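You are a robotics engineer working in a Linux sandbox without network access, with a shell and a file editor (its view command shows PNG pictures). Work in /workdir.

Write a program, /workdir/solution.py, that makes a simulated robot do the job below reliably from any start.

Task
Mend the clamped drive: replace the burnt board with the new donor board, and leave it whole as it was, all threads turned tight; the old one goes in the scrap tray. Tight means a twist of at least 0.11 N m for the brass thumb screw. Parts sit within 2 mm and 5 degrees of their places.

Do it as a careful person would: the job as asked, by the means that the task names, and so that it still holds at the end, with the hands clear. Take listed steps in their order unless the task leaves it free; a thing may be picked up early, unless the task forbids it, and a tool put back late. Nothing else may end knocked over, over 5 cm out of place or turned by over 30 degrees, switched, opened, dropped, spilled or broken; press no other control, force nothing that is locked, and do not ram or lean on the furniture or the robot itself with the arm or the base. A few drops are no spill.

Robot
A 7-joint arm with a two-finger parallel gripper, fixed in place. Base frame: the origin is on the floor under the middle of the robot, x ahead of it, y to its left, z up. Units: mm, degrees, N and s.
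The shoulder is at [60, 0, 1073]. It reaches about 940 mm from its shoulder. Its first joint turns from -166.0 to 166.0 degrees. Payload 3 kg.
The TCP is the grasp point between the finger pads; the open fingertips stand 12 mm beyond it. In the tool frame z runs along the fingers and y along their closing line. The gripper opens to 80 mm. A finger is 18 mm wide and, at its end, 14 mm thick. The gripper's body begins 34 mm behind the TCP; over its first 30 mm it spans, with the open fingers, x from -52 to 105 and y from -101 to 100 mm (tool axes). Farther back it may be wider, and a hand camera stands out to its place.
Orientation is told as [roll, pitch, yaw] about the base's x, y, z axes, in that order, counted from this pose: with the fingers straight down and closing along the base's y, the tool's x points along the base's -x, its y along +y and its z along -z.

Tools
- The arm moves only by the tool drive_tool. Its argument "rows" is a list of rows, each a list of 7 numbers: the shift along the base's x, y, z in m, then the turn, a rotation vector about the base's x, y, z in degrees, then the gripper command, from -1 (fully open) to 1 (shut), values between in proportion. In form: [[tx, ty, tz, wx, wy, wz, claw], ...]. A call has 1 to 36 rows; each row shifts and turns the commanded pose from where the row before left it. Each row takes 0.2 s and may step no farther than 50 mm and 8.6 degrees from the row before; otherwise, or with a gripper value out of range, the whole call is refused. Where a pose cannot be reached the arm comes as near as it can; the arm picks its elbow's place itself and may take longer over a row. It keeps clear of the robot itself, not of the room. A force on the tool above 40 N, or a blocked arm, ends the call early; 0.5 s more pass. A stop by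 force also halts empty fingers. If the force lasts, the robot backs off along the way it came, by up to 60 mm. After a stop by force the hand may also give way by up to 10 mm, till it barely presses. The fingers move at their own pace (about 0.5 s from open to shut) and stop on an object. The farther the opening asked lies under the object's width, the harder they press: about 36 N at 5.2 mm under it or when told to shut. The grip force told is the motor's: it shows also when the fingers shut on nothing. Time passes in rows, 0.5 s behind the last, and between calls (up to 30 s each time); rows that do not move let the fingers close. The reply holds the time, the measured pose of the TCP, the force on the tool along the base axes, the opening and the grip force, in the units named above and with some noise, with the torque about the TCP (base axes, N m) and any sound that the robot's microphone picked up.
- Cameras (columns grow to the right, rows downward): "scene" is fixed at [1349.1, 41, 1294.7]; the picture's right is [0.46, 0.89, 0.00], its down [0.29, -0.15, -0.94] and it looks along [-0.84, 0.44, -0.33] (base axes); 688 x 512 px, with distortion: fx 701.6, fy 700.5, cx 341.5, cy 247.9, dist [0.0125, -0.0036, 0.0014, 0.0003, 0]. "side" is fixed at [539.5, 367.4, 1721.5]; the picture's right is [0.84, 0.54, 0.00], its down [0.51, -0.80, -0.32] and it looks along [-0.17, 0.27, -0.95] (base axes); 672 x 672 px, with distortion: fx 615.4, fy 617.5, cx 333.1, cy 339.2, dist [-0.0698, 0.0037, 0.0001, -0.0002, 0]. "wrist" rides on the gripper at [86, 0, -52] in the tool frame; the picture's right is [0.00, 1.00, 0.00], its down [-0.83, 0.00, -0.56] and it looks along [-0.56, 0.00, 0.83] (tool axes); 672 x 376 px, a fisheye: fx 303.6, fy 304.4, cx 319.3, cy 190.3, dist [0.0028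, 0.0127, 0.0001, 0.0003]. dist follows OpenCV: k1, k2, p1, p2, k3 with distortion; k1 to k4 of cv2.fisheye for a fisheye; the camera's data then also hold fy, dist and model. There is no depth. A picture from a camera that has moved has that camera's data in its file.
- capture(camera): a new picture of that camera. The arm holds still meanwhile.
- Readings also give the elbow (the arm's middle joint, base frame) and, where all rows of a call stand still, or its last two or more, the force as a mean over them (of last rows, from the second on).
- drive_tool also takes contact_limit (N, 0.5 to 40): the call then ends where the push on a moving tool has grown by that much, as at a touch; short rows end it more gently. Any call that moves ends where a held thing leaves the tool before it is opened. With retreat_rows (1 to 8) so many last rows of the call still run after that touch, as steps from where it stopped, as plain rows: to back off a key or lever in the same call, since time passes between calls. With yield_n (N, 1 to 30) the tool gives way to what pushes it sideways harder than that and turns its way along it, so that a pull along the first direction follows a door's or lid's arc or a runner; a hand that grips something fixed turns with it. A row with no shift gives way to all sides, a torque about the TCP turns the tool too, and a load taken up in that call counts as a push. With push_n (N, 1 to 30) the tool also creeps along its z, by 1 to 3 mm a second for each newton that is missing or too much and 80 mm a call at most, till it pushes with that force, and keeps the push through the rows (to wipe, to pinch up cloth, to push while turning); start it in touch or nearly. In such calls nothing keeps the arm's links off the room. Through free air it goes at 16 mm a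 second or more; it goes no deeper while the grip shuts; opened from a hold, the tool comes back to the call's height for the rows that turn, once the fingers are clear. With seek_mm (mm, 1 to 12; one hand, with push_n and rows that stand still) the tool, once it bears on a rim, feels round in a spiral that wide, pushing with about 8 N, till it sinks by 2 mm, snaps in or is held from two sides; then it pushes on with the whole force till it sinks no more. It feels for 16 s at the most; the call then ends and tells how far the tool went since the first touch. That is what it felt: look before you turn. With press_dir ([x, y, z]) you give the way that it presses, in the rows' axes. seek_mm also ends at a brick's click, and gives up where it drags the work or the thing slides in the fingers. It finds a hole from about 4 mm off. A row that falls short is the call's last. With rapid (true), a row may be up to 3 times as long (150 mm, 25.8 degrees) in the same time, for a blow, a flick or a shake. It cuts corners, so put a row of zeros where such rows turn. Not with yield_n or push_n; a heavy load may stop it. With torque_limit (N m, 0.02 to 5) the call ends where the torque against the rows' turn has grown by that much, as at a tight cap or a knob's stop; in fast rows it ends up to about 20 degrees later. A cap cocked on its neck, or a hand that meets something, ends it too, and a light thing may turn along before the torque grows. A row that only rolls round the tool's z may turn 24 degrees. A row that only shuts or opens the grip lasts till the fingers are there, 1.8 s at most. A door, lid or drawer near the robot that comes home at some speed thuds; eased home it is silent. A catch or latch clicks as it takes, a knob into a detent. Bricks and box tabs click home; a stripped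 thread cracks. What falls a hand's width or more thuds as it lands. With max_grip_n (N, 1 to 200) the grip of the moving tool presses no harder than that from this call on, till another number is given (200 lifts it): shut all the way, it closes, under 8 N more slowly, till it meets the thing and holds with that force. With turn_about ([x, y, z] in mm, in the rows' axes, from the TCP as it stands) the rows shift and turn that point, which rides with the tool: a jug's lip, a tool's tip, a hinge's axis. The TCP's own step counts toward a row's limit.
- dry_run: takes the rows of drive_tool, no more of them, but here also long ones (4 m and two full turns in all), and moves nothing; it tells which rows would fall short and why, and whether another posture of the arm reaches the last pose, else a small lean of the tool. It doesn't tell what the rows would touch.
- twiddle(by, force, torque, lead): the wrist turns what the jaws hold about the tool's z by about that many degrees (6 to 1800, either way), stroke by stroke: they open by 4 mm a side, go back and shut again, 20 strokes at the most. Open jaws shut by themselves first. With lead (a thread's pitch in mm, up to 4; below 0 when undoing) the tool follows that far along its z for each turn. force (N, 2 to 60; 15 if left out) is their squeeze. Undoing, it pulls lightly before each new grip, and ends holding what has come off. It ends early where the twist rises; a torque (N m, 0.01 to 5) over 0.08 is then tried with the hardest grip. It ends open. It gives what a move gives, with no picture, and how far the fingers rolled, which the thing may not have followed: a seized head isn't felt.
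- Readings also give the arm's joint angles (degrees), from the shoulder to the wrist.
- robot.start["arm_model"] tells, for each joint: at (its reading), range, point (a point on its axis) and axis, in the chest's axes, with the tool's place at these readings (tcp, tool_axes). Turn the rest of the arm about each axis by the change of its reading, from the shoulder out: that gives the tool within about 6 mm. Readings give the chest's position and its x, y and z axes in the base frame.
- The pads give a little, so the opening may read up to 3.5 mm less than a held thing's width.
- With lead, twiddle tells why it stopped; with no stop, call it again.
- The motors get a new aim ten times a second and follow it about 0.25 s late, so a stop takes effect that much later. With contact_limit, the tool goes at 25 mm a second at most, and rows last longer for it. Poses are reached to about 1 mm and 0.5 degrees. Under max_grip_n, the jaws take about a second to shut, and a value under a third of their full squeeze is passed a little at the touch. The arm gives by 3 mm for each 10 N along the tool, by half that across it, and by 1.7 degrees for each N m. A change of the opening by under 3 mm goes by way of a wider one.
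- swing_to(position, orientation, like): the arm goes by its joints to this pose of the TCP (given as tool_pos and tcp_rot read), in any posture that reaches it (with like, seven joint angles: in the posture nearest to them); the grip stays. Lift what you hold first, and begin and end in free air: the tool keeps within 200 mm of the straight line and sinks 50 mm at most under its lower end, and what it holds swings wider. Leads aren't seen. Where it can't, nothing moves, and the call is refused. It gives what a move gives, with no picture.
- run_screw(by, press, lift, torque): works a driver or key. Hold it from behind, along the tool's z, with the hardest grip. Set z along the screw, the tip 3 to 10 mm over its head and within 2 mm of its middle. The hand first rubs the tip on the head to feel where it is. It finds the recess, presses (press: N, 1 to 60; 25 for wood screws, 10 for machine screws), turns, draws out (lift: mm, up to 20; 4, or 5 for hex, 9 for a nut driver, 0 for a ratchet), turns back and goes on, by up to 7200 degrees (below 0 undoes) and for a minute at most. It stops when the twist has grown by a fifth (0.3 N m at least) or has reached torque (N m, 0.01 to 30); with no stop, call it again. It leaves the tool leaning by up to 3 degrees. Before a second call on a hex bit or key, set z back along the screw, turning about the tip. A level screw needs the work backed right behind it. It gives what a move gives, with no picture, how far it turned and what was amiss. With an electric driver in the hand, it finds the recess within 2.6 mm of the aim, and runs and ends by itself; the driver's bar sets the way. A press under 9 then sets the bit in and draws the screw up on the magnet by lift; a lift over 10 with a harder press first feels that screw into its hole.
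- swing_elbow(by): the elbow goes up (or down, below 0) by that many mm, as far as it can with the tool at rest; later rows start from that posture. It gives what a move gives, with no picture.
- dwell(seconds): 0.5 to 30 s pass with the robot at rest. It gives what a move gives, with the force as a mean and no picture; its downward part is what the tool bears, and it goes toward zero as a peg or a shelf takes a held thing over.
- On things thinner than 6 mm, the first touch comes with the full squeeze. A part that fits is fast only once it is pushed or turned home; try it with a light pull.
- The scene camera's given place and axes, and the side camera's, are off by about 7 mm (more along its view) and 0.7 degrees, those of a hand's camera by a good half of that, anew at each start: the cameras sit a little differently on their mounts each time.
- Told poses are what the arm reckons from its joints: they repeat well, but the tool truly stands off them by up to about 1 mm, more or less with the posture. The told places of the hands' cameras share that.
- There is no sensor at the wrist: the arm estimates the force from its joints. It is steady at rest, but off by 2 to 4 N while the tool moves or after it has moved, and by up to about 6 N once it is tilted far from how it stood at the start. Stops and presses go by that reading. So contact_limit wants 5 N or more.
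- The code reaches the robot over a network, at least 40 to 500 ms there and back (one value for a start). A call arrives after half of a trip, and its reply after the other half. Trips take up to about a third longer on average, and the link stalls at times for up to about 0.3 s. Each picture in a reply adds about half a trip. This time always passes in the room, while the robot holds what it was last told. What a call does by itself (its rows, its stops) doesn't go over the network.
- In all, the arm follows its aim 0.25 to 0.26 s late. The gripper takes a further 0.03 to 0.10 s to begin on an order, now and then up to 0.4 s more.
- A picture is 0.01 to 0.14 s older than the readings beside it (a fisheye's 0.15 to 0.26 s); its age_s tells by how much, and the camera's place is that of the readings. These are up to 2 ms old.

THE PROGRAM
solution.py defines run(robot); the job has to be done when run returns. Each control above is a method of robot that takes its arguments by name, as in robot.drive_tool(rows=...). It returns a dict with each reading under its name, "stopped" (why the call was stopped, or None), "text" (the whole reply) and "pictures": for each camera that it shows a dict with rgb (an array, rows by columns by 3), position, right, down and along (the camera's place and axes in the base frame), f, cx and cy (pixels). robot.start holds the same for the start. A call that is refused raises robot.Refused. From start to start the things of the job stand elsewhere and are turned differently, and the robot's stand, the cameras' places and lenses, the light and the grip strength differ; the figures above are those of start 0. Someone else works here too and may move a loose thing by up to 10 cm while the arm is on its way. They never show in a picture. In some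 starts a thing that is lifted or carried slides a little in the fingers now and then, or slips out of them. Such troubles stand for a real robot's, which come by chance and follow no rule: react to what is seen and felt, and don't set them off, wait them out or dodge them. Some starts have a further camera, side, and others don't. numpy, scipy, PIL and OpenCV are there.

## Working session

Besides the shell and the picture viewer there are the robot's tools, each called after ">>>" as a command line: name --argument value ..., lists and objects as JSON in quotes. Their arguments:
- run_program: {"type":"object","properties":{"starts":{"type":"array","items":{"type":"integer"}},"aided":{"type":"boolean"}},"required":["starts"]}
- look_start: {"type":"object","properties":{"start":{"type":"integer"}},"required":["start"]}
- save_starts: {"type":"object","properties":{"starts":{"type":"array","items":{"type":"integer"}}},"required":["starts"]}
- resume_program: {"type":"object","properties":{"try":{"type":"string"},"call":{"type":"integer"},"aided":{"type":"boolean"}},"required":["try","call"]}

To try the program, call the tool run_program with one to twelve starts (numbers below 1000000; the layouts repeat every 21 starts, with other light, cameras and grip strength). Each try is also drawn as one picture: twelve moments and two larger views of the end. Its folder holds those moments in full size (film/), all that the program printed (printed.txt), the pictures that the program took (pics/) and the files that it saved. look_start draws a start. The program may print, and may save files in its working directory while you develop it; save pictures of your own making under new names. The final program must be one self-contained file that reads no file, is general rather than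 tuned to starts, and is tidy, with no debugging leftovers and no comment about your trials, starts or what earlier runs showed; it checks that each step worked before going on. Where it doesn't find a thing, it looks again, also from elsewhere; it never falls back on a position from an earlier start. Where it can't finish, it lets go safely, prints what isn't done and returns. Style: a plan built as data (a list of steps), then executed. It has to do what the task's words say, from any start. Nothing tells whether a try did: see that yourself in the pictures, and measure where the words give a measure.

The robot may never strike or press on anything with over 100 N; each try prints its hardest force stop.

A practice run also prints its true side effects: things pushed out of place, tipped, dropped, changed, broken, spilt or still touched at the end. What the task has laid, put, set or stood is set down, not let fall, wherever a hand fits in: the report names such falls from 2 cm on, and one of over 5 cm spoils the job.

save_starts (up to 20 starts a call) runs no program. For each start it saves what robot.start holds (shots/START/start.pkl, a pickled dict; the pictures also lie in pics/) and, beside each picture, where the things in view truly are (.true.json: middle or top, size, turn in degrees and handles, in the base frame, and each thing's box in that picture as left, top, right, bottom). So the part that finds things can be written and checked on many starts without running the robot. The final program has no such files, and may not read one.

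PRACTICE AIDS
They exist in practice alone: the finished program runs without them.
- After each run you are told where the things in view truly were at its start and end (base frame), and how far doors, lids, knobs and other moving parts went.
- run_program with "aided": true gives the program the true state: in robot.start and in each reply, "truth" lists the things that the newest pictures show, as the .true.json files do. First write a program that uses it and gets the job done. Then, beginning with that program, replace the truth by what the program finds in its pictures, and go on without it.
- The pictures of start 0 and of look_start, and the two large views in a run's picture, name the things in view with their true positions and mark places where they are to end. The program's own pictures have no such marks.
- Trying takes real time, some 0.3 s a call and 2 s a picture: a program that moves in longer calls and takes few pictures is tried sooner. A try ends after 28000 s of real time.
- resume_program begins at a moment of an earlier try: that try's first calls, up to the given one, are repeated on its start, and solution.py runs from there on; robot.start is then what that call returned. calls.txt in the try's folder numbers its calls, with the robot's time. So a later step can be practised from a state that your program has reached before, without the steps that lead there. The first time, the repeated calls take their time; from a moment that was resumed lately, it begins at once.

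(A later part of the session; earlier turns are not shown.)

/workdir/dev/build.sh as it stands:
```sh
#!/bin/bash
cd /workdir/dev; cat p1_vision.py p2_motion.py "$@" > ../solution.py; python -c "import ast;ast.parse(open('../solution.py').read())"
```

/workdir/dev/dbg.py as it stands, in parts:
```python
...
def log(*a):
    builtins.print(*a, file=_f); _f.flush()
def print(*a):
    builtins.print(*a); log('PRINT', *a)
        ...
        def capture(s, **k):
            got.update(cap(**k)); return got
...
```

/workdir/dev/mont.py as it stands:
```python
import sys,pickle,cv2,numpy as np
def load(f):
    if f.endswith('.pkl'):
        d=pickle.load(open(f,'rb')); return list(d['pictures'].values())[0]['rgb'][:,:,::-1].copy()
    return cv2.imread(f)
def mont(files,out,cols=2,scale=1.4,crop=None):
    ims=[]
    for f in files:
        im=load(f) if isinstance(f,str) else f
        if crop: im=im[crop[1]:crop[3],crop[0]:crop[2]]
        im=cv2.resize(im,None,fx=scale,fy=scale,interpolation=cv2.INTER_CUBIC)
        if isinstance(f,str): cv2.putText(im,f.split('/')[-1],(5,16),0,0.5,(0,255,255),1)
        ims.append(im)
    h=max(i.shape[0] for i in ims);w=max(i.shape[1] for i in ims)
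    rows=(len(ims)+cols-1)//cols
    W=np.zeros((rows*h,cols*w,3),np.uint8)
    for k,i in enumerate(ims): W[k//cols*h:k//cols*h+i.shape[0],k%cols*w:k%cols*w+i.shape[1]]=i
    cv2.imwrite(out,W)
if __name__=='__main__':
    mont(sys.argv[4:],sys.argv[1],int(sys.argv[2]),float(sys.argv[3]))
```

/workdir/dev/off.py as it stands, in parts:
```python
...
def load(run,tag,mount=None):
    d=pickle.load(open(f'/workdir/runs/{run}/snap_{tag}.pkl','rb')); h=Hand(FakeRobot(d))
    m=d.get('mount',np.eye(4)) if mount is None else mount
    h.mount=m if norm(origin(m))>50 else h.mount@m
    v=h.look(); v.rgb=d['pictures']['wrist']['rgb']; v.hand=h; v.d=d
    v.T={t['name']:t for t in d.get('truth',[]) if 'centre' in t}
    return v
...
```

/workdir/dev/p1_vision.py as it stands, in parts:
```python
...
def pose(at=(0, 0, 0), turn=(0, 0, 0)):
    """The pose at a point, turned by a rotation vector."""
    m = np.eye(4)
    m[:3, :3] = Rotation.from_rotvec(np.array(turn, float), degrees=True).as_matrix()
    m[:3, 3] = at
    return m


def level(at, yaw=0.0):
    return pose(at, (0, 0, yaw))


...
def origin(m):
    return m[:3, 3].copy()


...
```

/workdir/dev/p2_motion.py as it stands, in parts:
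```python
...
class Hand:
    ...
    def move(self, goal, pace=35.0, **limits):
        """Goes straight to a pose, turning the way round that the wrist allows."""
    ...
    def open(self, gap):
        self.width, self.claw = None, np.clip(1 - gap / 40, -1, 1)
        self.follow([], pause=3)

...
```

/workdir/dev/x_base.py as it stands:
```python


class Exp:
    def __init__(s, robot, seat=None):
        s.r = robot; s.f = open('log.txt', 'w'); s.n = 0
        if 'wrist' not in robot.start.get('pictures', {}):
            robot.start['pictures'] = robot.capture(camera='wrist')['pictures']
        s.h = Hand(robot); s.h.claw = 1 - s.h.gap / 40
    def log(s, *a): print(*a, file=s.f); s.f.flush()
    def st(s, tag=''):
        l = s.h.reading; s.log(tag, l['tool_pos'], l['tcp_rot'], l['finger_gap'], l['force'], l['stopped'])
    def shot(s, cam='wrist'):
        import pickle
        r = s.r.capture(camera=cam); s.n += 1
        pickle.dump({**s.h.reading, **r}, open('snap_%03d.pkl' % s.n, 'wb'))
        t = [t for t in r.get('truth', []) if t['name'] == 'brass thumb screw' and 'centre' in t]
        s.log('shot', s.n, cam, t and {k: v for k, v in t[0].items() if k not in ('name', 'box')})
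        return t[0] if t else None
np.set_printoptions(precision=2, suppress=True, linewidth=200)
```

```bash
cd /workdir; cat > dev/brief.sh <<'E'
#!/bin/bash
grep -E "$2" /workdir/runs/$1/log.txt | grep -v "^ *[0-9]* \(drive\|LOOK\)" | sed 's/^ *//; s/thumb screw/S/; s/burnt board/B/; s/donor board/D/; s/Trying to [^:]*://; s/  */ /g' | cut -c1-${3:-150}
E
chmod +x dev/brief.sh; for s in 21 22 23 24 25 26; do echo == $s; dev/brief.sh 023_start$s "INJECT thumb|FALLEN|HOLD thumb|PRINT.*(thumb)|PARKED|BRING|SCREW_H" | grep -v "FALLEN.* q0.[0-5]" | awk '!(/HOLD/ && prev ~ /HOLD/ && $3==p3) {print} {prev=$0; p3=$3}' | head -${N:-26}; done
```

```text
== 21
SCREW_HEIGHT -0.36914060853416686 true [397.0, 633.0, 795.0] y0 t0
INJECT S 0.68
PRINT injected slip.
SCREW_HEIGHT None true [336.0, 522.0, 764.0] y99 t180
PARKED_SCREW None true [336.0, 522.0, 764.0] y99 t180
FALLEN 3 [335.49 521.1 758.44] q0.86 [335.31 522.32 750.35] y-78.0 t10.6 axis -78 true [336.0, 522.0, 764.0] y99 t180
PRINT the fingers can't get down at the thumb screw.
SCREW_HEIGHT None true [336.0, 522.0, 764.0] y99 t180
PARKED_SCREW None true [336.0, 522.0, 764.0] y99 t180
FALLEN 3 [335.86 520.85 759.85] q0.86 [335.48 522.68 749.91] y-90.1 t11.6 axis -90 true [336.0, 522.0, 764.0] y99 t180
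HOLD S False q0.57 [ 0.03 0.15 -2.04] [0. 0. 0.] at [329.43 489.24 796.16] y89.6 t0.1 true [330.0, 489.0, 810.0] y99 t180
HOLD S True q0.62 [-3.46 -0.22 -1.81] [ 0. -24.77 -0.1 ] at [329.92 490.87 797.39] y90.0 t24.8 true [330.0, 489.0, 810.0] y99 t180
BRING -3.99 true [330.0, 493.0, 781.0] y100 t157
PARKED_SCREW None true [330.0, 487.0, 778.0] y99 t180
PRINT the check fails.
SCREW_HEIGHT None true [330.0, 487.0, 778.0] y99 t180
PARKED_SCREW None true [330.0, 487.0, 778.0] y99 t180
FALLEN 3 [328.5 486.7 771.26] q0.87 [329.06 486.57 777.95] y-0.0 t178.0 axis 180 true [330.0, 487.0, 778.0] y99 t180
FALLEN 3 [390.09 503.03 763.58] q0.90 [392.33 499.83 760.03] y118.1 t83.5 axis 118 true [393.0, 499.0, 761.0] y-153 t90
HOLD S False q0.54 [ 0.35 0.22 -2.23] [0. 0. 0.] at [329.13 489.55 795.87] y89.8 t0.2 true [330.0, 482.0, 802.0] y-166 t85
HOLD S True q0.64 [ 0.63 -0.23 -3.22] [ 0.02 5.32 -0.65] at [329.71 488.72 794.93] y89.9 t5.3 true [330.0, 482.0, 802.0] y-166 t85
BRING -3.72 true [329.0, 485.0, 774.0] y-151 t80
PARKED_SCREW None true [330.0, 486.0, 775.0] y-173 t88
PRINT the check fails.
SCREW_HEIGHT None true [330.0, 486.0, 775.0] y-173 t88
PARKED_SCREW None true [330.0, 486.0, 775.0] y-173 t88
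== 22
SCREW_HEIGHT -0.2210521959128755 true [447.0, 633.0, 795.0] y0 t0
INJECT S 0.77
PRINT injected slip.
SCREW_HEIGHT None true [399.0, 522.0, 766.0] y149 t155
PARKED_SCREW None true [399.0, 522.0, 766.0] y149 t155
FALLEN 3 [398.83 519.82 763.01] q0.90 [399.34 521.11 767.76] y67.9 t167.7 axis -112 true [399.0, 522.0, 766.0] y149 t155
FALLEN 3 [399.45 519.54 762.39] q0.90 [400.09 521.27 767.48] y66.8 t167.5 axis -113 true [400.0, 522.0, 766.0] y151 t155
PRINT the arm stopped in row 3: the force on the tool passed its limit at 54 N (the readings are from after the stop); the commanded pose is now the m
HOLD S False q0.50 [ -0.79 -0.39 -11.84] [-179.8 -12.38 179.8 ] at [392. 552.31 807.29] y89.7 t119.5 true [391.0, 552.0, 806.0] y-180 t108
PRINT it slipped out of the fingers.
SCREW_HEIGHT None true [380.0, 552.0, 761.0] y170 t90
PARKED_SCREW None true [380.0, 552.0, 761.0] y170 t90
FALLEN 3 [380.16 549.36 761.4 ] q0.90 [380.88 552.72 761.33] y-100.6 t93.8 axis -101 true [380.0, 552.0, 761.0] y170 t90
HOLD S True q0.63 [-3.06 -0. -2.04] [ 0.03 -26.91 -0.21] at [379.05 492.3 798.86] y90.2 t27.0 true [379.0, 496.0, 804.0] y-179 t90
PRINT it slipped out of the fingers.
SCREW_HEIGHT None true [358.0, 550.0, 759.0] y-26 t64
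PARKED_SCREW None true [358.0, 550.0, 759.0] y-26 t64
FALLEN 3 [355.22 547.21 762.7 ] q0.92 [358.45 550.63 758.89] y-132.3 t64.7 axis -132 true [358.0, 550.0, 759.0] y-26 t64
PRINT the fingers can't get down at the thumb screw.
SCREW_HEIGHT None true [358.0, 550.0, 759.0] y-26 t64
PARKED_SCREW None true [358.0, 550.0, 759.0] y-26 t64
FALLEN 3 [355.14 547.53 761.92] q0.93 [358.47 550.63 759.07] y-132.8 t64.2 axis -133 true [358.0, 550.0, 759.0] y-26 t64
HOLD S True q0.88 [-4.41 -0.15 -6.19] [-0. -9.27 0.05] at [379.62 488.05 796.56] y90.1 t9.4 true [380.0, 488.0, 796.0] y36 t10
BRING -0.04 true [380.0, 490.0, 773.0] y37 t0
PARKED_SCREW [380.68 489.43 773.7 ] y90.1 t0.0 true [380.0, 490.0, 773.0] y37 t0
BRING -1.00 true [570.0, 540.0, 760.0] y0 t0
== 23
SCREW_HEIGHT -0.27459889065642074 true [497.0, 583.0, 795.0] y0 t0
INJECT S 0.70
PRINT injected slip.
SCREW_HEIGHT None true [445.0, 473.0, 766.0] y140 t157
PARKED_SCREW None true [445.0, 473.0, 766.0] y140 t157
FALLEN 3 [444.6 470.8 759.63] q0.88 [444.57 470.31 766. ] y13.6 t179.0 axis -166 true [445.0, 473.0, 766.0] y140 t157
FALLEN 3 [445.31 470.63 759.81] q0.88 [445.49 470.26 765.71] y16.9 t176.3 axis -163 true [445.0, 473.0, 766.0] y145 t156
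PRINT the fingers can't get down at the thumb screw.
SCREW_HEIGHT None true [445.0, 473.0, 766.0] y145 t156
PARKED_SCREW None true [445.0, 473.0, 766.0] y145 t156
FALLEN 3 [445.29 469.91 759.89] q0.89 [445.22 470.08 766.11] y14.2 t177.9 axis -166 true [445.0, 473.0, 766.0] y145 t156
FALLEN 3 [451.27 468.12 763.93] q0.90 [454.91 470.06 765.36] y19.8 t145.9 axis -160 true [455.0, 470.0, 766.0] y145 t138
PRINT the fingers can't get down at the thumb screw.
SCREW_HEIGHT None true [446.0, 472.0, 766.0] y147 t155
PARKED_SCREW None true [446.0, 472.0, 766.0] y147 t155
FALLEN 3 [445.23 469.24 761.88] q0.88 [445.57 469.59 766.54] y13.1 t179.1 axis -167 true [446.0, 472.0, 766.0] y147 t155
FALLEN 3 [449.59 469.12 761.43] q0.90 [451.81 471.03 766.2 ] y37.5 t153.8 axis -143 true [452.0, 472.0, 767.0] y148 t146
PRINT the arm stopped in row 3: the force on the tool passed its limit at 40 N (the readings are from after the stop); the commanded pose is now the m
HOLD S False q0.59 [ -1.91 -0.41 -14.17] [ 179.84 -26.1 -179.89] at [440.6 490.96 804.96] y90.1 t95.3 true [440.0, 494.0, 810.0] y-174 t103
HOLD S True q0.67 [-9.41 -0.3 -8.74] [ 179.81 -36.57 -178.78] at [436.76 484.7 813.01] y90.7 t82.2 true [436.0, 487.0, 811.0] y-175 t101
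HOLD S False q0.58 [-9.41 -0.3 -8.74] [ 179.81 -36.57 -178.78] at [436.27 482.33 812.82] y90.6 t81.3 true [436.0, 485.0, 811.0] y-175 t100
HOLD S True q0.62 [ -2.6 -0.56 -11.26] [ 179.14 -56.02 -178.49] at [435.8 480.94 800.98] y90.5 t61.4 true [435.0, 483.0, 811.0] y-176 t99
HOLD S False q0.53 [ -2.6 -0.56 -11.26] [ 179.14 -56.02 -178.49] at [433.88 477.97 801.49] y90.5 t60.3 true [433.0, 481.0, 811.0] y-176 t98
PRINT the thumb screw can't be lined up with the screw rest.
SCREW_HEIGHT None true [432.0, 498.0, 759.0] y176 t64
PARKED_SCREW None true [432.0, 498.0, 759.0] y176 t64
== 24
SCREW_HEIGHT 0.017901566861496576 true [447.0, 683.0, 795.0] y0 t0
INJECT S 0.80
PRINT injected slip.
SCREW_HEIGHT None true [395.0, 565.0, 762.0] y168 t39
PARKED_SCREW None true [395.0, 565.0, 762.0] y168 t39
FALLEN 3 [393.57 560.78 768.95] q0.94 [394.71 565.19 761.46] y-102.9 t35.1 axis -103 true [395.0, 565.0, 762.0] y168 t39
PRINT it slipped out of the fingers.
SCREW_HEIGHT None true [387.0, 593.0, 759.0] y-176 t64
PARKED_SCREW None true [387.0, 593.0, 759.0] y-176 t64
FALLEN 3 [386.77 587.4 763.4 ] q0.94 [387.01 593.11 758.03] y-91.7 t62.2 axis -92 true [387.0, 593.0, 759.0] y-176 t64
HOLD S True q0.71 [-4.36 -0.07 -0.46] [ -0.06 -49.63 0.19] at [379.64 543.99 803.27] y90.0 t49.6 true [380.0, 546.0, 804.0] y-173 t62
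PRINT the thumb screw can't be lined up with the screw rest.
SCREW_HEIGHT None true [380.0, 553.0, 769.0] y-168 t31
PARKED_SCREW [379.96 543.05 773.3 ] y89.9 t0.0 true [380.0, 553.0, 769.0] y-168 t31
HOLD S True q0.76 [ 3.23 -0.02 -6.23] [ -0.12 -25.47 -0.03] at [380.1 548.63 793.81] y90.0 t25.3 true [380.0, 550.0, 793.0] y-168 t32
BRING 6.29 true [380.0, 542.0, 778.0] y-166 t4
PRINT the screw's tip misses the hole of its rest.
HOLD S True q0.83 [ 2.4 -0.01 -6.45] [ -0.05 -28.68 -0.35] at [380.39 539.27 796.98] y90.1 t0.9 true [380.0, 541.0, 795.0] y-166 t4
BRING 1.30 true [380.0, 541.0, 773.0] y-166 t2
PARKED_SCREW [380.08 541.39 773.3 ] y89.9 t0.0 true [380.0, 542.0, 773.0] y-166 t0
PRINT Not done: lay the B in the scrap tray; seat the D on the drive; turn the S in; tighten the thumb screw.
== 25
SCREW_HEIGHT -0.3038622412611858 true [397.0, 583.0, 795.0] y0 t0
INJECT S 0.05
PRINT injected slip.
SCREW_HEIGHT 2.565045379568801 true [397.0, 583.0, 797.0] y-169 t0
PRINT the screw doesn't come off.
SCREW_HEIGHT 2.634298399908971 true [397.0, 583.0, 797.0] y-167 t0
PRINT the screw doesn't come off.
SCREW_HEIGHT 2.531419956794366 true [397.0, 583.0, 797.0] y-167 t0
HOLD S True q0.96 [ 0.7 -0.52 -6.41] [0. 2.83 0.1 ] at [330.2 440.87 792.8 ] y89.4 t2.6 true [330.0, 441.0, 793.0] y-178 t2
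BRING -0.35 true [331.0, 440.0, 773.0] y-178 t1
PARKED_SCREW [330.79 440. 773.3 ] y89.6 t0.0 true [331.0, 440.0, 773.0] y-178 t0
PRINT Not done: lay the B in the scrap tray; seat the D on the drive; turn the S in; tighten the thumb screw.
== 26
SCREW_HEIGHT -0.07693866283341322 true [447.0, 683.0, 795.0] y0 t0
INJECT S 0.06
PRINT injected slip.
SCREW_HEIGHT 2.5996468701367803 true [447.0, 683.0, 797.0] y167 t0
HOLD S True q0.94 [-0.55 0.25 -4.13] [-0. -0.27 0.11] at [377.73 540.01 794.97] y89.3 t0.3 true [378.0, 540.0, 795.0] y110 t0
BRING -0.15 true [380.0, 541.0, 773.0] y110 t1
PARKED_SCREW [379.87 540.47 772.9 ] y89.6 t0.0 true [380.0, 541.0, 773.0] y110 t0
BRING -0.81 true [570.0, 590.0, 760.0] y0 t0
BRING -0.36 true [445.0, 685.0, 790.0] y0 t0
SCREW_HEIGHT None true [380.0, 541.0, 773.0] y110 t0
PARKED_SCREW [380.27 540. 772.9 ] y89.6 t0.0 true [380.0, 541.0, 773.0] y110 t0
INJECT S 0.09
PRINT injected slip.
SCREW_HEIGHT None true [380.0, 541.0, 773.0] y110 t0
PARKED_SCREW [379.77 540.5 772.9 ] y89.6 t0.0 true [380.0, 541.0, 773.0] y110 t0
HOLD S True q0.98 [ 0.05 0.27 -3.05] [ 0.02 -0.24 -0.02] at [446.88 683.43 807.95] y89.7 t0.4 true [447.0, 683.0, 809.0] y111 t1
BRING -0.34 true [447.0, 683.0, 797.0] y110 t0
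PRINT the screw doesn't come up tight.
SCREW_HEIGHT -0.1747636655794622 true [447.0, 683.0, 795.0] y85 t0
SCREW_HEIGHT -0.10100776073966244 true [447.0, 683.0, 795.0] y71 t0
SCREW_HEIGHT -0.01865784220592559 true [447.0, 683.0, 795.0] y78 t0
```

```bash
cd /workdir; grep -l "slipped out" runs/0[01]*/printed.txt runs/021*/printed.txt; ls -d runs/01[0-5]_* runs/021_* | wc -l; grep -n -B3 -A2 "left the tool" runs/015_start14/log.txt | cut -c1-210 | head -12; echo; grep -E "right_screw" runs/023_start2[24]/log.txt | cut -d: -f2- | sed 's/<take_screw<park_screw//' | cut -c1-190 | tail -28
```

```text
runs/015_start10/printed.txt
runs/015_start12/printed.txt
runs/015_start14/printed.txt
runs/015_start15/printed.txt
runs/015_start17/printed.txt
runs/015_start18/printed.txt
runs/015_start19/printed.txt
runs/015_start3/printed.txt
38
41- 26 twidd twiddle<twiddle<undo_screw<park_screw t160 [347.3, 682.8, 816.7] [0.0, -0.1, -80.2] g 16.7 F [-0.3, -0.1, -0.7] Mz 0.01 it has come off its thread and is still held -190.0
42- 27 drive grip<undo_screw<park_screw t162 [347.3, 682.8, 816.6] [0.0, -0.1, -80.2] g 16.7 F [-0.7, -0.8, -0.1] Mz 0.0  
43- 28 drive move<travel<travel<bring<park_screw t163 [347.1, 683.0, 822.6] [0.0, 0.0, -80.2] g 16.7 F [1.5, -0.4, 0.2] Mz 0.03  
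44: 29 drive move<travel<travel<bring<park_screw t168 [292.9, 572.2, 822.5] [0.1, -0.5, 130.7] g 0.0 F [0.6, -1.0, -0.3] Mz 0.0 stopped in row 21: the held thing left the tool; the commanded pose is 
45-PRINT Trying to undo the thumb screw and stand it in its rest: it slipped out of the fingers.
46- 30 drive move<ready<screw_height<park_screw t169 [293.9, 571.7, 832.1] [0.1, -0.4, 130.8] g 0.0 F [0.4, -2.6, -1.3] Mz -0.07  

108 drive rise<right_screw t310 [378.9, 545.3, 808.9] [0.1, 0.0, 79.5] g 16.6 F [0.8, 2.3, 0.1] Mz 0.34  
109 drive right_screw t312 [397.1, 560.5, 808.6] [0.1, 0.1, 89.7] g 16.6 F [0.0, -1.3, 2.3] Mz 0.12  
110 drive right_screw t313 [397.0, 561.0, 780.6] [0.1, 0.1, 90.1] g 16.6 F [0.7, -0.2, 1.5] Mz 0.13  
111 drive grip<right_screw t315 [397.0, 561.0, 780.5] [0.1, 0.1, 90.1] g 17.1 F [1.2, 0.3, 1.6] Mz 0.19  
112 drive right_screw t323 [397.4, 582.3, 805.9] [0.1, 0.1, 90.1] g 17.1 F [1.1, -0.4, -0.1] Mz 0.16  
113 drive right_screw t324 [397.7, 578.5, 805.9] [0.1, 0.1, 90.1] g 17.1 F [0.8, 1.0, 0.8] Mz 0.06  
114 drive grip<right_screw t326 [397.5, 578.4, 805.7] [-0.4, -0.1, 90.1] g 16.6 F [0.8, 0.5, 1.1] Mz 0.14  
197 drive rise<right_screw t465 [353.6, 546.1, 817.6] [0.1, 0.1, 47.2] g 16.5 F [0.5, -0.8, 1.0] Mz 0.08  
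198 drive right_screw t467 [397.3, 561.4, 817.2] [0.2, 0.0, 89.6] g 16.5 F [0.2, 1.8, 1.1] Mz 0.23  
199 drive right_screw t468 [396.9, 560.9, 794.6] [0.1, 0.1, 90.1] g 16.5 F [1.1, 1.2, 1.1] Mz 0.04  
200 drive grip<right_screw t471 [396.8, 560.9, 794.7] [0.2, 0.1, 90.1] g 16.9 F [1.4, 2.0, 0.9] Mz 0.03  
201 drive right_screw t478 [396.3, 583.0, 809.3] [-0.3, 0.0, 90.1] g 16.9 F [0.3, -1.2, -0.2] Mz 0.13  
202 drive right_screw t480 [396.7, 579.4, 808.9] [-0.3, -0.1, 90.1] g 16.9 F [0.2, -0.2, 0.0] Mz 0.07  
203 drive grip<right_screw t482 [396.6, 579.4, 808.8] [-0.3, -0.1, 90.1] g 16.3 F [0.9, -0.5, 1.4] Mz 0.07  
 54 drive rise<right_screw t211 [393.2, 560.8, 820.0] [0.0, -0.1, 77.2] g 16.6 F [0.2, 0.9, -2.1] Mz -0.14  
 55 drive right_screw t212 [396.3, 616.4, 819.8] [0.0, 0.1, 89.8] g 16.6 F [0.3, 0.6, -1.0] Mz 0.02  
 56 drive right_screw t213 [396.0, 616.3, 799.8] [0.0, 0.1, 89.8] g 16.6 F [1.4, 0.3, -1.8] Mz -0.05  
 57 drive grip<right_screw t215 [396.0, 616.2, 799.8] [0.0, 0.1, 89.8] g 17.2 F [0.7, 0.0, -1.6] Mz -0.06  
 58 drive right_screw t222 [396.1, 631.3, 805.1] [0.0, 0.2, 89.8] g 17.2 F [0.3, -1.8, -2.8] Mz -0.08  
 59 drive right_screw t224 [395.9, 628.2, 805.1] [0.0, 0.1, 89.8] g 17.2 F [-1.2, 1.7, -1.3] Mz -0.11  
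 60 drive grip<right_screw t226 [395.8, 628.2, 805.0] [0.0, 0.1, 89.8] g 16.6 F [-1.2, 1.9, -0.8] Mz -0.15  
 89 drive rise<right_screw t264 [386.7, 586.9, 814.3] [0.0, 0.1, 88.1] g 16.8 F [-0.1, 1.6, -0.4] Mz 0.06  
 90 drive right_screw t265 [396.5, 611.5, 813.2] [-0.1, 0.0, 90.0] g 16.6 F [0.0, 0.1, -1.5] Mz 0.1  
 91 drive right_screw t266 [396.6, 611.1, 792.0] [0.0, 0.0, 90.0] g 16.6 F [-0.7, 0.5, -0.4] Mz -0.04  
 92 drive grip<right_screw t268 [396.6, 611.1, 791.8] [0.0, 0.0, 90.0] g 17.2 F [-0.8, 1.0, -0.6] Mz -0.04  
 93 drive right_screw t275 [396.3, 632.4, 805.4] [0.0, 0.0, 90.0] g 17.2 F [0.4, 0.4, -1.7] Mz 0.02  
 94 drive right_screw t277 [397.0, 628.4, 805.7] [0.0, 0.0, 90.0] g 17.2 F [0.7, 2.6, -1.5] Mz 0.03  
 95 drive grip<right_screw t279 [396.7, 627.6, 805.3] [0.0, 0.0, 90.0] g 16.6 F [1.3, 2.4, -1.7] Mz 0.02  
```

```bash
cd /workdir; for s in 21 22 23 24 25 26; do echo == $s; dev/brief.sh 023_start$s "INJECT .*board|SEES .*board True" | awk '/INJECT/{n=0} {if(n<4 && seen) print; if(/INJECT/ && !seen){seen=1; print}; n++}'; done; cd dev; cat > t23.py <<'E'
exec(open('/workdir/dev/off.py').read())
ims=[]
for s,name in ((21,'burnt board'),(22,'donor board'),(24,'burnt board'),(25,'burnt board')):
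    run=f'023_start{s}'; L=open(f'/workdir/runs/{run}/log.txt').read().split('\n')
    i=[k for k,l in enumerate(L) if 'INJECT '+name in l][0]
    tags=[int(l.split()[0]) for l in L[i:] if ' LOOK ' in l]
    v=load(run,'%03d'%tags[-1]); print(run,tags[-1],v.T[name])
    ims.append(np.clip(v.layers['rgb'][:,:,::-1]*1.2,0,255).astype(np.uint8)[:,100:572])
mont(ims,'/workdir/pics/m.png',2,1.1)
E
python t23.py
```

```text
== 21
INJECT B 0.33
SEES B True q0.84 [439.89 619.5 769.86] y-1.5 t42.5 true [440.0, 619.0, 772.0] y-2 t44 0.5s
SEES B True q0.94 [439.41 619.29 771.53] y-1.7 t43.6 true [440.0, 619.0, 772.0] y-2 t44 0.0s
SEES B True q0.86 [439.57 618.07 772.66] y-1.8 t44.2 true [440.0, 619.0, 772.0] y-2 t44 0.0s
== 22
INJECT B 0.69
SEES B True q1.00 [511.32 579.14 774.35] y-4.2 t17.7 true [511.0, 579.0, 773.0] y-4 t20 0.2s
SEES B True q1.00 [511.23 579.49 773.38] y-4.3 t19.8 true [511.0, 579.0, 773.0] y-4 t20 0.0s
SEES B True q1.00 [510.86 579.38 773.07] y-4.2 t19.7 true [511.0, 579.0, 773.0] y-4 t20 0.0s
INJECT D 0.22
SEES D True q0.92 [283.27 597.77 768.97] y-0.4 t20.8 true [283.0, 597.0, 768.0] y0 t22 0.2s
SEES D True q1.00 [283.93 597.41 768.47] y-0.5 t21.2 true [283.0, 597.0, 768.0] y0 t22 0.0s
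SEES D True q1.00 [283.58 597.23 768.71] y-0.6 t21.6 true [283.0, 597.0, 768.0] y0 t22 0.0s
== 23
INJECT B 0.91
SEES B True q1.00 [582.96 517.03 777.17] y-0.1 t0.4 true [583.0, 517.0, 778.0] y0 t0 0.3s
SEES B True q1.00 [583.47 517.15 776.94] y-0.3 t0.3 true [583.0, 517.0, 778.0] y0 t0 0.0s
SEES B True q1.00 [583.22 517.12 776.94] y-0.3 t0.3 true [583.0, 517.0, 778.0] y0 t0 0.0s
INJECT D 0.64
SEES D True q0.68 [557.16 846.97 775.88] y-24.1 t7.0 true [394.0, 517.0, 778.0] y13 t26 0.9s
SEES D True q0.92 [394.42 519.13 779.84] y16.4 t12.7 true [394.0, 517.0, 778.0] y13 t26 0.2s
SEES D True q0.98 [393.83 516.77 777.03] y13.9 t25.9 true [394.0, 517.0, 778.0] y13 t26 0.0s
== 24
INJECT B 0.30
SEES B True q0.95 [493.64 676.52 770.54] y-1.0 t39.2 true [494.0, 675.0, 771.0] y-1 t40 0.6s
SEES B True q1.00 [493.73 675.45 771.54] y-1.3 t39.8 true [494.0, 675.0, 771.0] y-1 t40 0.0s
SEES B True q0.97 [494.12 676.32 772.05] y-1.4 t40.0 true [494.0, 675.0, 771.0] y-1 t40 0.0s
== 25
INJECT B 0.72
SEES B True q0.70 [463.08 529.37 769.35] y0.3 t27.3 true [463.0, 530.0, 769.0] y0 t34 0.8s
SEES B True q0.99 [463.07 529.67 769.68] y-0.3 t33.2 true [463.0, 530.0, 769.0] y0 t34 0.0s
SEES B True q0.89 [462.95 529.69 769.35] y-0.2 t32.9 true [463.0, 530.0, 769.0] y0 t34 0.0s
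== 26
INJECT B 0.15
SEES B True q1.00 [444.61 684.6 790.51] y-0.3 t0.2 true [445.0, 685.0, 790.0] y0 t0 0.0s
SEES B True q1.00 [444.8 684.75 790.47] y-0.3 t0.1 true [445.0, 685.0, 790.0] y0 t0 0.0s
SEES B True q1.00 [569.91 590.05 760.21] y-0.5 t0.2 true [570.0, 590.0, 760.0] y0 t0 0.0s
INJECT D 0.11
SEES D True q1.00 [251.13 642.16 770.52] y13.3 t0.5 true [251.0, 643.0, 770.0] y14 t0 0.0s
SEES D True q1.00 [251.1 642.45 770.45] y13.3 t0.4 true [251.0, 643.0, 770.0] y14 t0 0.0s
SEES D True q1.00 [444.45 684.99 790.47] y-0.2 t0.2 true [445.0, 685.0, 790.0] y0 t0 0.0s
023_start21 338 {'name': 'burnt board', 'centre': [440.0, 619.0, 772.0], 'size': [50.0, 92.0, 9.0], 'yaw': -2.0, 'tilt': 44, 'foot_top_z': [752.0, 793.0]}
023_start22 324 {'name': 'donor board', 'centre': [283.0, 597.0, 768.0], 'size': [50.0, 92.0, 9.0], 'yaw': 0.0, 'tilt': 22, 'foot_top_z': [752.0, 784.0]}
023_start24 250 {'name': 'burnt board', 'centre': [494.0, 675.0, 771.0], 'size': [50.0, 92.0, 9.0], 'yaw': -1.0, 'tilt': 40, 'foot_top_z': [752.0, 791.0]}
023_start25 131 {'name': 'burnt board', 'centre': [463.0, 530.0, 769.0], 'size': [50.0, 92.0, 9.0], 'yaw': 0.0, 'tilt': 34, 'foot_top_z': [752.0, 787.0]}
```

View /workdir/pics/m.png

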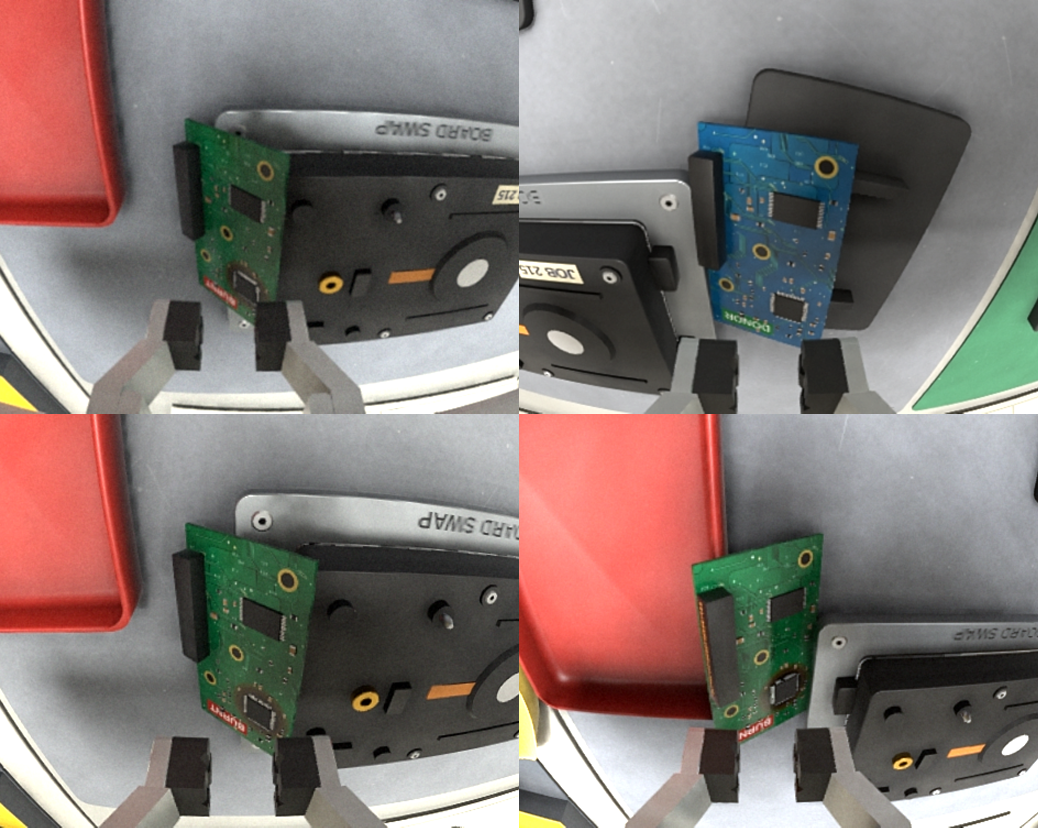

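```bash
cd /workdir/dev; cat > x3.py <<'E'
def run(robot):
    e = Exp(robot); h = e.h; h.claw = 1.0
    def t(tag):
        r = e.r.capture(camera='wrist'); s = [t for t in r['truth'] if t['name'] == 'brass thumb screw'][0]
        e.log(tag, origin(h.pose), h.reading['force'], s['centre'], s['tilt'])
    top = level((447 - 48, 685, 782), 90); pivot = np.array([0, 0, -7.0]); arm = 19.05
    def hand_at(a, clear=0):
        out = 50.8 + clear + 1.8 * np.cos(a) + arm * np.sin(a)
        return top @ pose(np.array([-out, 0, arm * np.cos(a) - 3 - 9 * a]) - pivot)
    lean = np.radians(63)
    h.move(hand_at(lean, 5), pace=3); t('start')
    for c in (2, 0):
        h.move(hand_at(lean, c), pace=1); t('c%d' % c)
    for a in np.radians([55, 47, 39, 31, 23, 15, 7, 0, -7]):
        h.move(hand_at(a), pace=1); t('a%.0f' % np.degrees(a))
E
./build.sh x_base.py x3.py
```

```text
(no output)
```

>>> resume_program --try "023_start24" --call 92 --aided true

```text
start 24: the program ran to its end; ended at 289 s after 25 calls; force stops 0; side effects: swap screw is still touched; picture: runs/024_start24/film.png
truly, at the start (base frame, mm): donor board middle [243.0, 624.0, 770.0], turned -15.0 degrees; brass thumb screw middle [447.0, 683.0, 795.0], turned 0.0 degrees; burnt board middle [445.0, 685.0, 790.0], turned 0.0 degrees; scrap tray top [577.0, 590.0, 756.0], turned 0.0 degrees; screw rest middle [380.0, 540.0, 759.0], turned 0.0 degrees; scrap tray middle [577.0, 590.0, 763.0], turned 0.0 degrees
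truly, at the end (base frame, mm): donor board middle [243.0, 624.0, 770.0], turned -15.0 degrees; brass thumb screw middle [399.0, 634.0, 794.0], turned -173.0 degrees; burnt board middle [445.0, 685.0, 790.0], turned 0.0 degrees; scrap tray top [577.0, 590.0, 756.0], turned 0.0 degrees; screw rest middle [380.0, 540.0, 759.0], turned 0.0 degrees; board rest middle [243.0, 624.0, 759.0], turned -15.0 degrees; scrap tray middle [577.0, 590.0, 763.0], turned 0.0 degrees; yellow cloth middle [733.0, 614.0, 768.0], its own corners [[815.0, 595.0, 757.0], [756.0, 559.0, 751.0], [668.0, 531.0, 757.0], [737.0, 745.0, 751.0]], 35% lying open; ribbed case lid middle [55.0, 685.0, 758.0], turned 12.0 degrees; leaflet middle [355.0, 995.0, 883.0], turned 0.0 degrees; blue corner bumper middle [-20.0, 556.0, 758.0], turned 4.0 degrees
```

```bash
cd /workdir; cat runs/024_start24/log.txt
```

```text
start [399.2 610.9 785.2] [0.7, 1.1, -0.9] [399.0, 618.0, 777.0] 63
c2 [399.6 614.3 785. ] [-0.4, 0.3, -1.6] [400.0, 621.0, 777.0] 63
c0 [398.9 615.8 784.7] [0.0, -1.2, -1.5] [399.0, 623.0, 777.0] 63
a55 [398.5 616.2 787.1] [0.3, -3.1, -3.3] [399.0, 623.0, 780.0] 63
a47 [399.1 620.  792.8] [-0.1, -2.8, -3.0] [399.0, 625.0, 784.0] 43
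a39 [399.4 621.3 794.8] [0.7, -2.7, -2.2] [399.0, 626.0, 785.0] 38
a31 [399.3 622.6 797.9] [0.8, -2.4, -2.9] [399.0, 626.0, 788.0] 33
a23 [399.1 625.2 799.8] [1.3, -2.4, -2.9] [399.0, 628.0, 789.0] 25
a15 [399.2 628.2 802.2] [1.6, -1.9, -2.4] [400.0, 629.0, 791.0] 15
a7 [399.4 631.  803.9] [-0.1, -2.4, -3.2] [399.0, 631.0, 792.0] 8
a0 [399.1 632.8 805.7] [0.6, 1.7, -2.3] [399.0, 632.0, 794.0] 6
a-7 [399.2 634.6 805.8] [0.0, 0.4, -1.0] [399.0, 634.0, 794.0] 6
```

```bash
cd /workdir; grep -E "twidd " runs/023_start25/log.txt | sed 's/twiddle<twiddle<//' | cut -c1-170 | sed -n '3,16p'; echo; grep -E "twidd |start_screw<refit_screw t.*" runs/023_start26/log.txt | grep -v bring | sed 's/twiddle<twiddle<//' | cut -c1-190 | tail -12
```

```text
 26 twidd undo_screw<park_screw t158 [397.6, 582.4, 816.0] [0.2, 0.2, -80.0] g 16.8 F [0.3, -0.2, -0.1] Mz 0.16 it has come off its thread and is still held -190.0
 36 twidd undo_screw<park_screw t231 [397.6, 582.3, 816.1] [0.0, 0.3, -91.1] g 27.5 F [-0.3, 0.1, -0.4] Mz 0.2  -720.0
 38 twidd undo_screw<park_screw t298 [397.6, 582.0, 816.3] [0.0, 0.0, -91.8] g 27.5 F [0.4, -1.6, 0.9] Mz -0.03  -720.0
 40 twidd undo_screw<park_screw t365 [397.7, 582.8, 816.1] [0.0, 0.0, -93.0] g 27.5 F [2.6, -1.7, -0.8] Mz 0.02  -720.0
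 42 twidd undo_screw<park_screw t432 [397.4, 581.4, 816.0] [0.0, 0.3, -94.1] g 27.5 F [3.3, 1.3, 0.5] Mz 0.03  -720.0
 44 twidd undo_screw<park_screw t500 [397.5, 582.1, 814.4] [0.0, 0.4, -95.2] g 27.6 F [0.6, -0.7, 0.6] Mz 0.09  -720.0
 51 twidd undo_screw<park_screw t569 [397.7, 582.2, 814.4] [0.3, 0.2, -91.7] g 27.6 F [1.4, 0.0, -0.2] Mz -0.06  -720.0
 53 twidd undo_screw<park_screw t636 [397.6, 582.3, 816.3] [0.0, -0.2, -93.5] g 27.5 F [1.3, -0.4, 0.1] Mz 0.01  -720.0
 55 twidd undo_screw<park_screw t704 [397.5, 582.2, 815.7] [-0.1, 0.0, -94.9] g 27.5 F [2.2, -1.0, -0.5] Mz 0.07  -720.0
 57 twidd undo_screw<park_screw t771 [397.5, 582.0, 815.8] [0.0, 0.2, -96.2] g 27.5 F [-0.1, -0.5, 0.9] Mz 0.08  -720.0
 59 twidd undo_screw<park_screw t840 [397.6, 581.8, 816.3] [0.1, 0.3, -97.4] g 27.6 F [1.1, -0.7, 0.0] Mz 0.05  -720.0
 66 twidd undo_screw<park_screw t893 [397.2, 582.8, 818.4] [0.3, -0.7, -80.1] g 16.9 F [0.2, -1.3, 0.6] Mz -0.01 it has come off its thread and is still held -551.0

 26 twidd undo_screw<park_screw t165 [447.2, 682.4, 816.1] [0.2, -0.1, -100.8] g 16.8 F [0.2, 0.5, -0.8] Mz -0.2 it has come off its thread and is still held -170.0
 36 twidd undo_screw<park_screw t220 [448.3, 678.8, 819.7] [-0.1, 0.1, -100.6] g 16.6 F [-1.2, 0.6, -0.5] Mz -0.11 it has come off its thread and is still held -351.0
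158 drive start_screw<refit_screw t381 [447.3, 682.7, 811.8] [-0.2, 0.3, -30.5] g 16.6 F [0.9, -2.2, 4.0] Mz -0.08  
159 drive rise<start_screw<refit_screw t383 [447.3, 682.7, 811.8] [-0.2, 0.3, -30.4] g 16.6 F [1.2, 0.3, -0.1] Mz -0.07 stopped in row 7: the force on the tool changed by as much as was aske
160 drive open<start_screw<refit_screw t385 [447.3, 682.7, 811.8] [-0.2, 0.3, -30.4] g 29.7 F [1.1, 1.2, 0.6] Mz -0.09  
162 twidd refit_screw t434 [445.9, 683.5, 811.1] [0.5, -0.5, -30.7] g 28.3 F [-0.3, 1.7, -0.2] Mz -0.29  720.0
164 twidd refit_screw t494 [447.2, 683.1, 809.6] [0.2, 0.2, 29.6] g 28.3 F [0.1, 0.6, 0.5] Mz -0.03  720.0
166 twidd refit_screw t568 [446.6, 682.7, 809.3] [0.0, 0.2, -169.6] g 28.1 F [1.2, 0.7, -1.0] Mz -0.12  440.0
168 twidd refit_screw t630 [446.5, 683.4, 808.8] [0.5, -0.6, -49.6] g 28.1 F [0.5, 0.3, -1.0] Mz -0.14  661.0
175 twidd refit_screw t707 [447.2, 683.5, 809.3] [0.1, -0.3, -158.5] g 28.1 F [0.7, -0.7, -0.8] Mz -0.07  430.0
177 twidd refit_screw t781 [447.9, 682.8, 808.8] [0.0, 0.3, 125.9] g 27.6 F [0.4, 0.6, -0.8] Mz -0.11 the twist at the wrist rose to the torque asked for 615.0
184 twidd tighten_screw t800 [446.9, 682.6, 809.1] [0.0, -0.5, 81.8] g 26.7 F [0.6, 0.0, -0.9] Mz -0.17 the twist at the wrist rose to the torque asked for 2.0
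```

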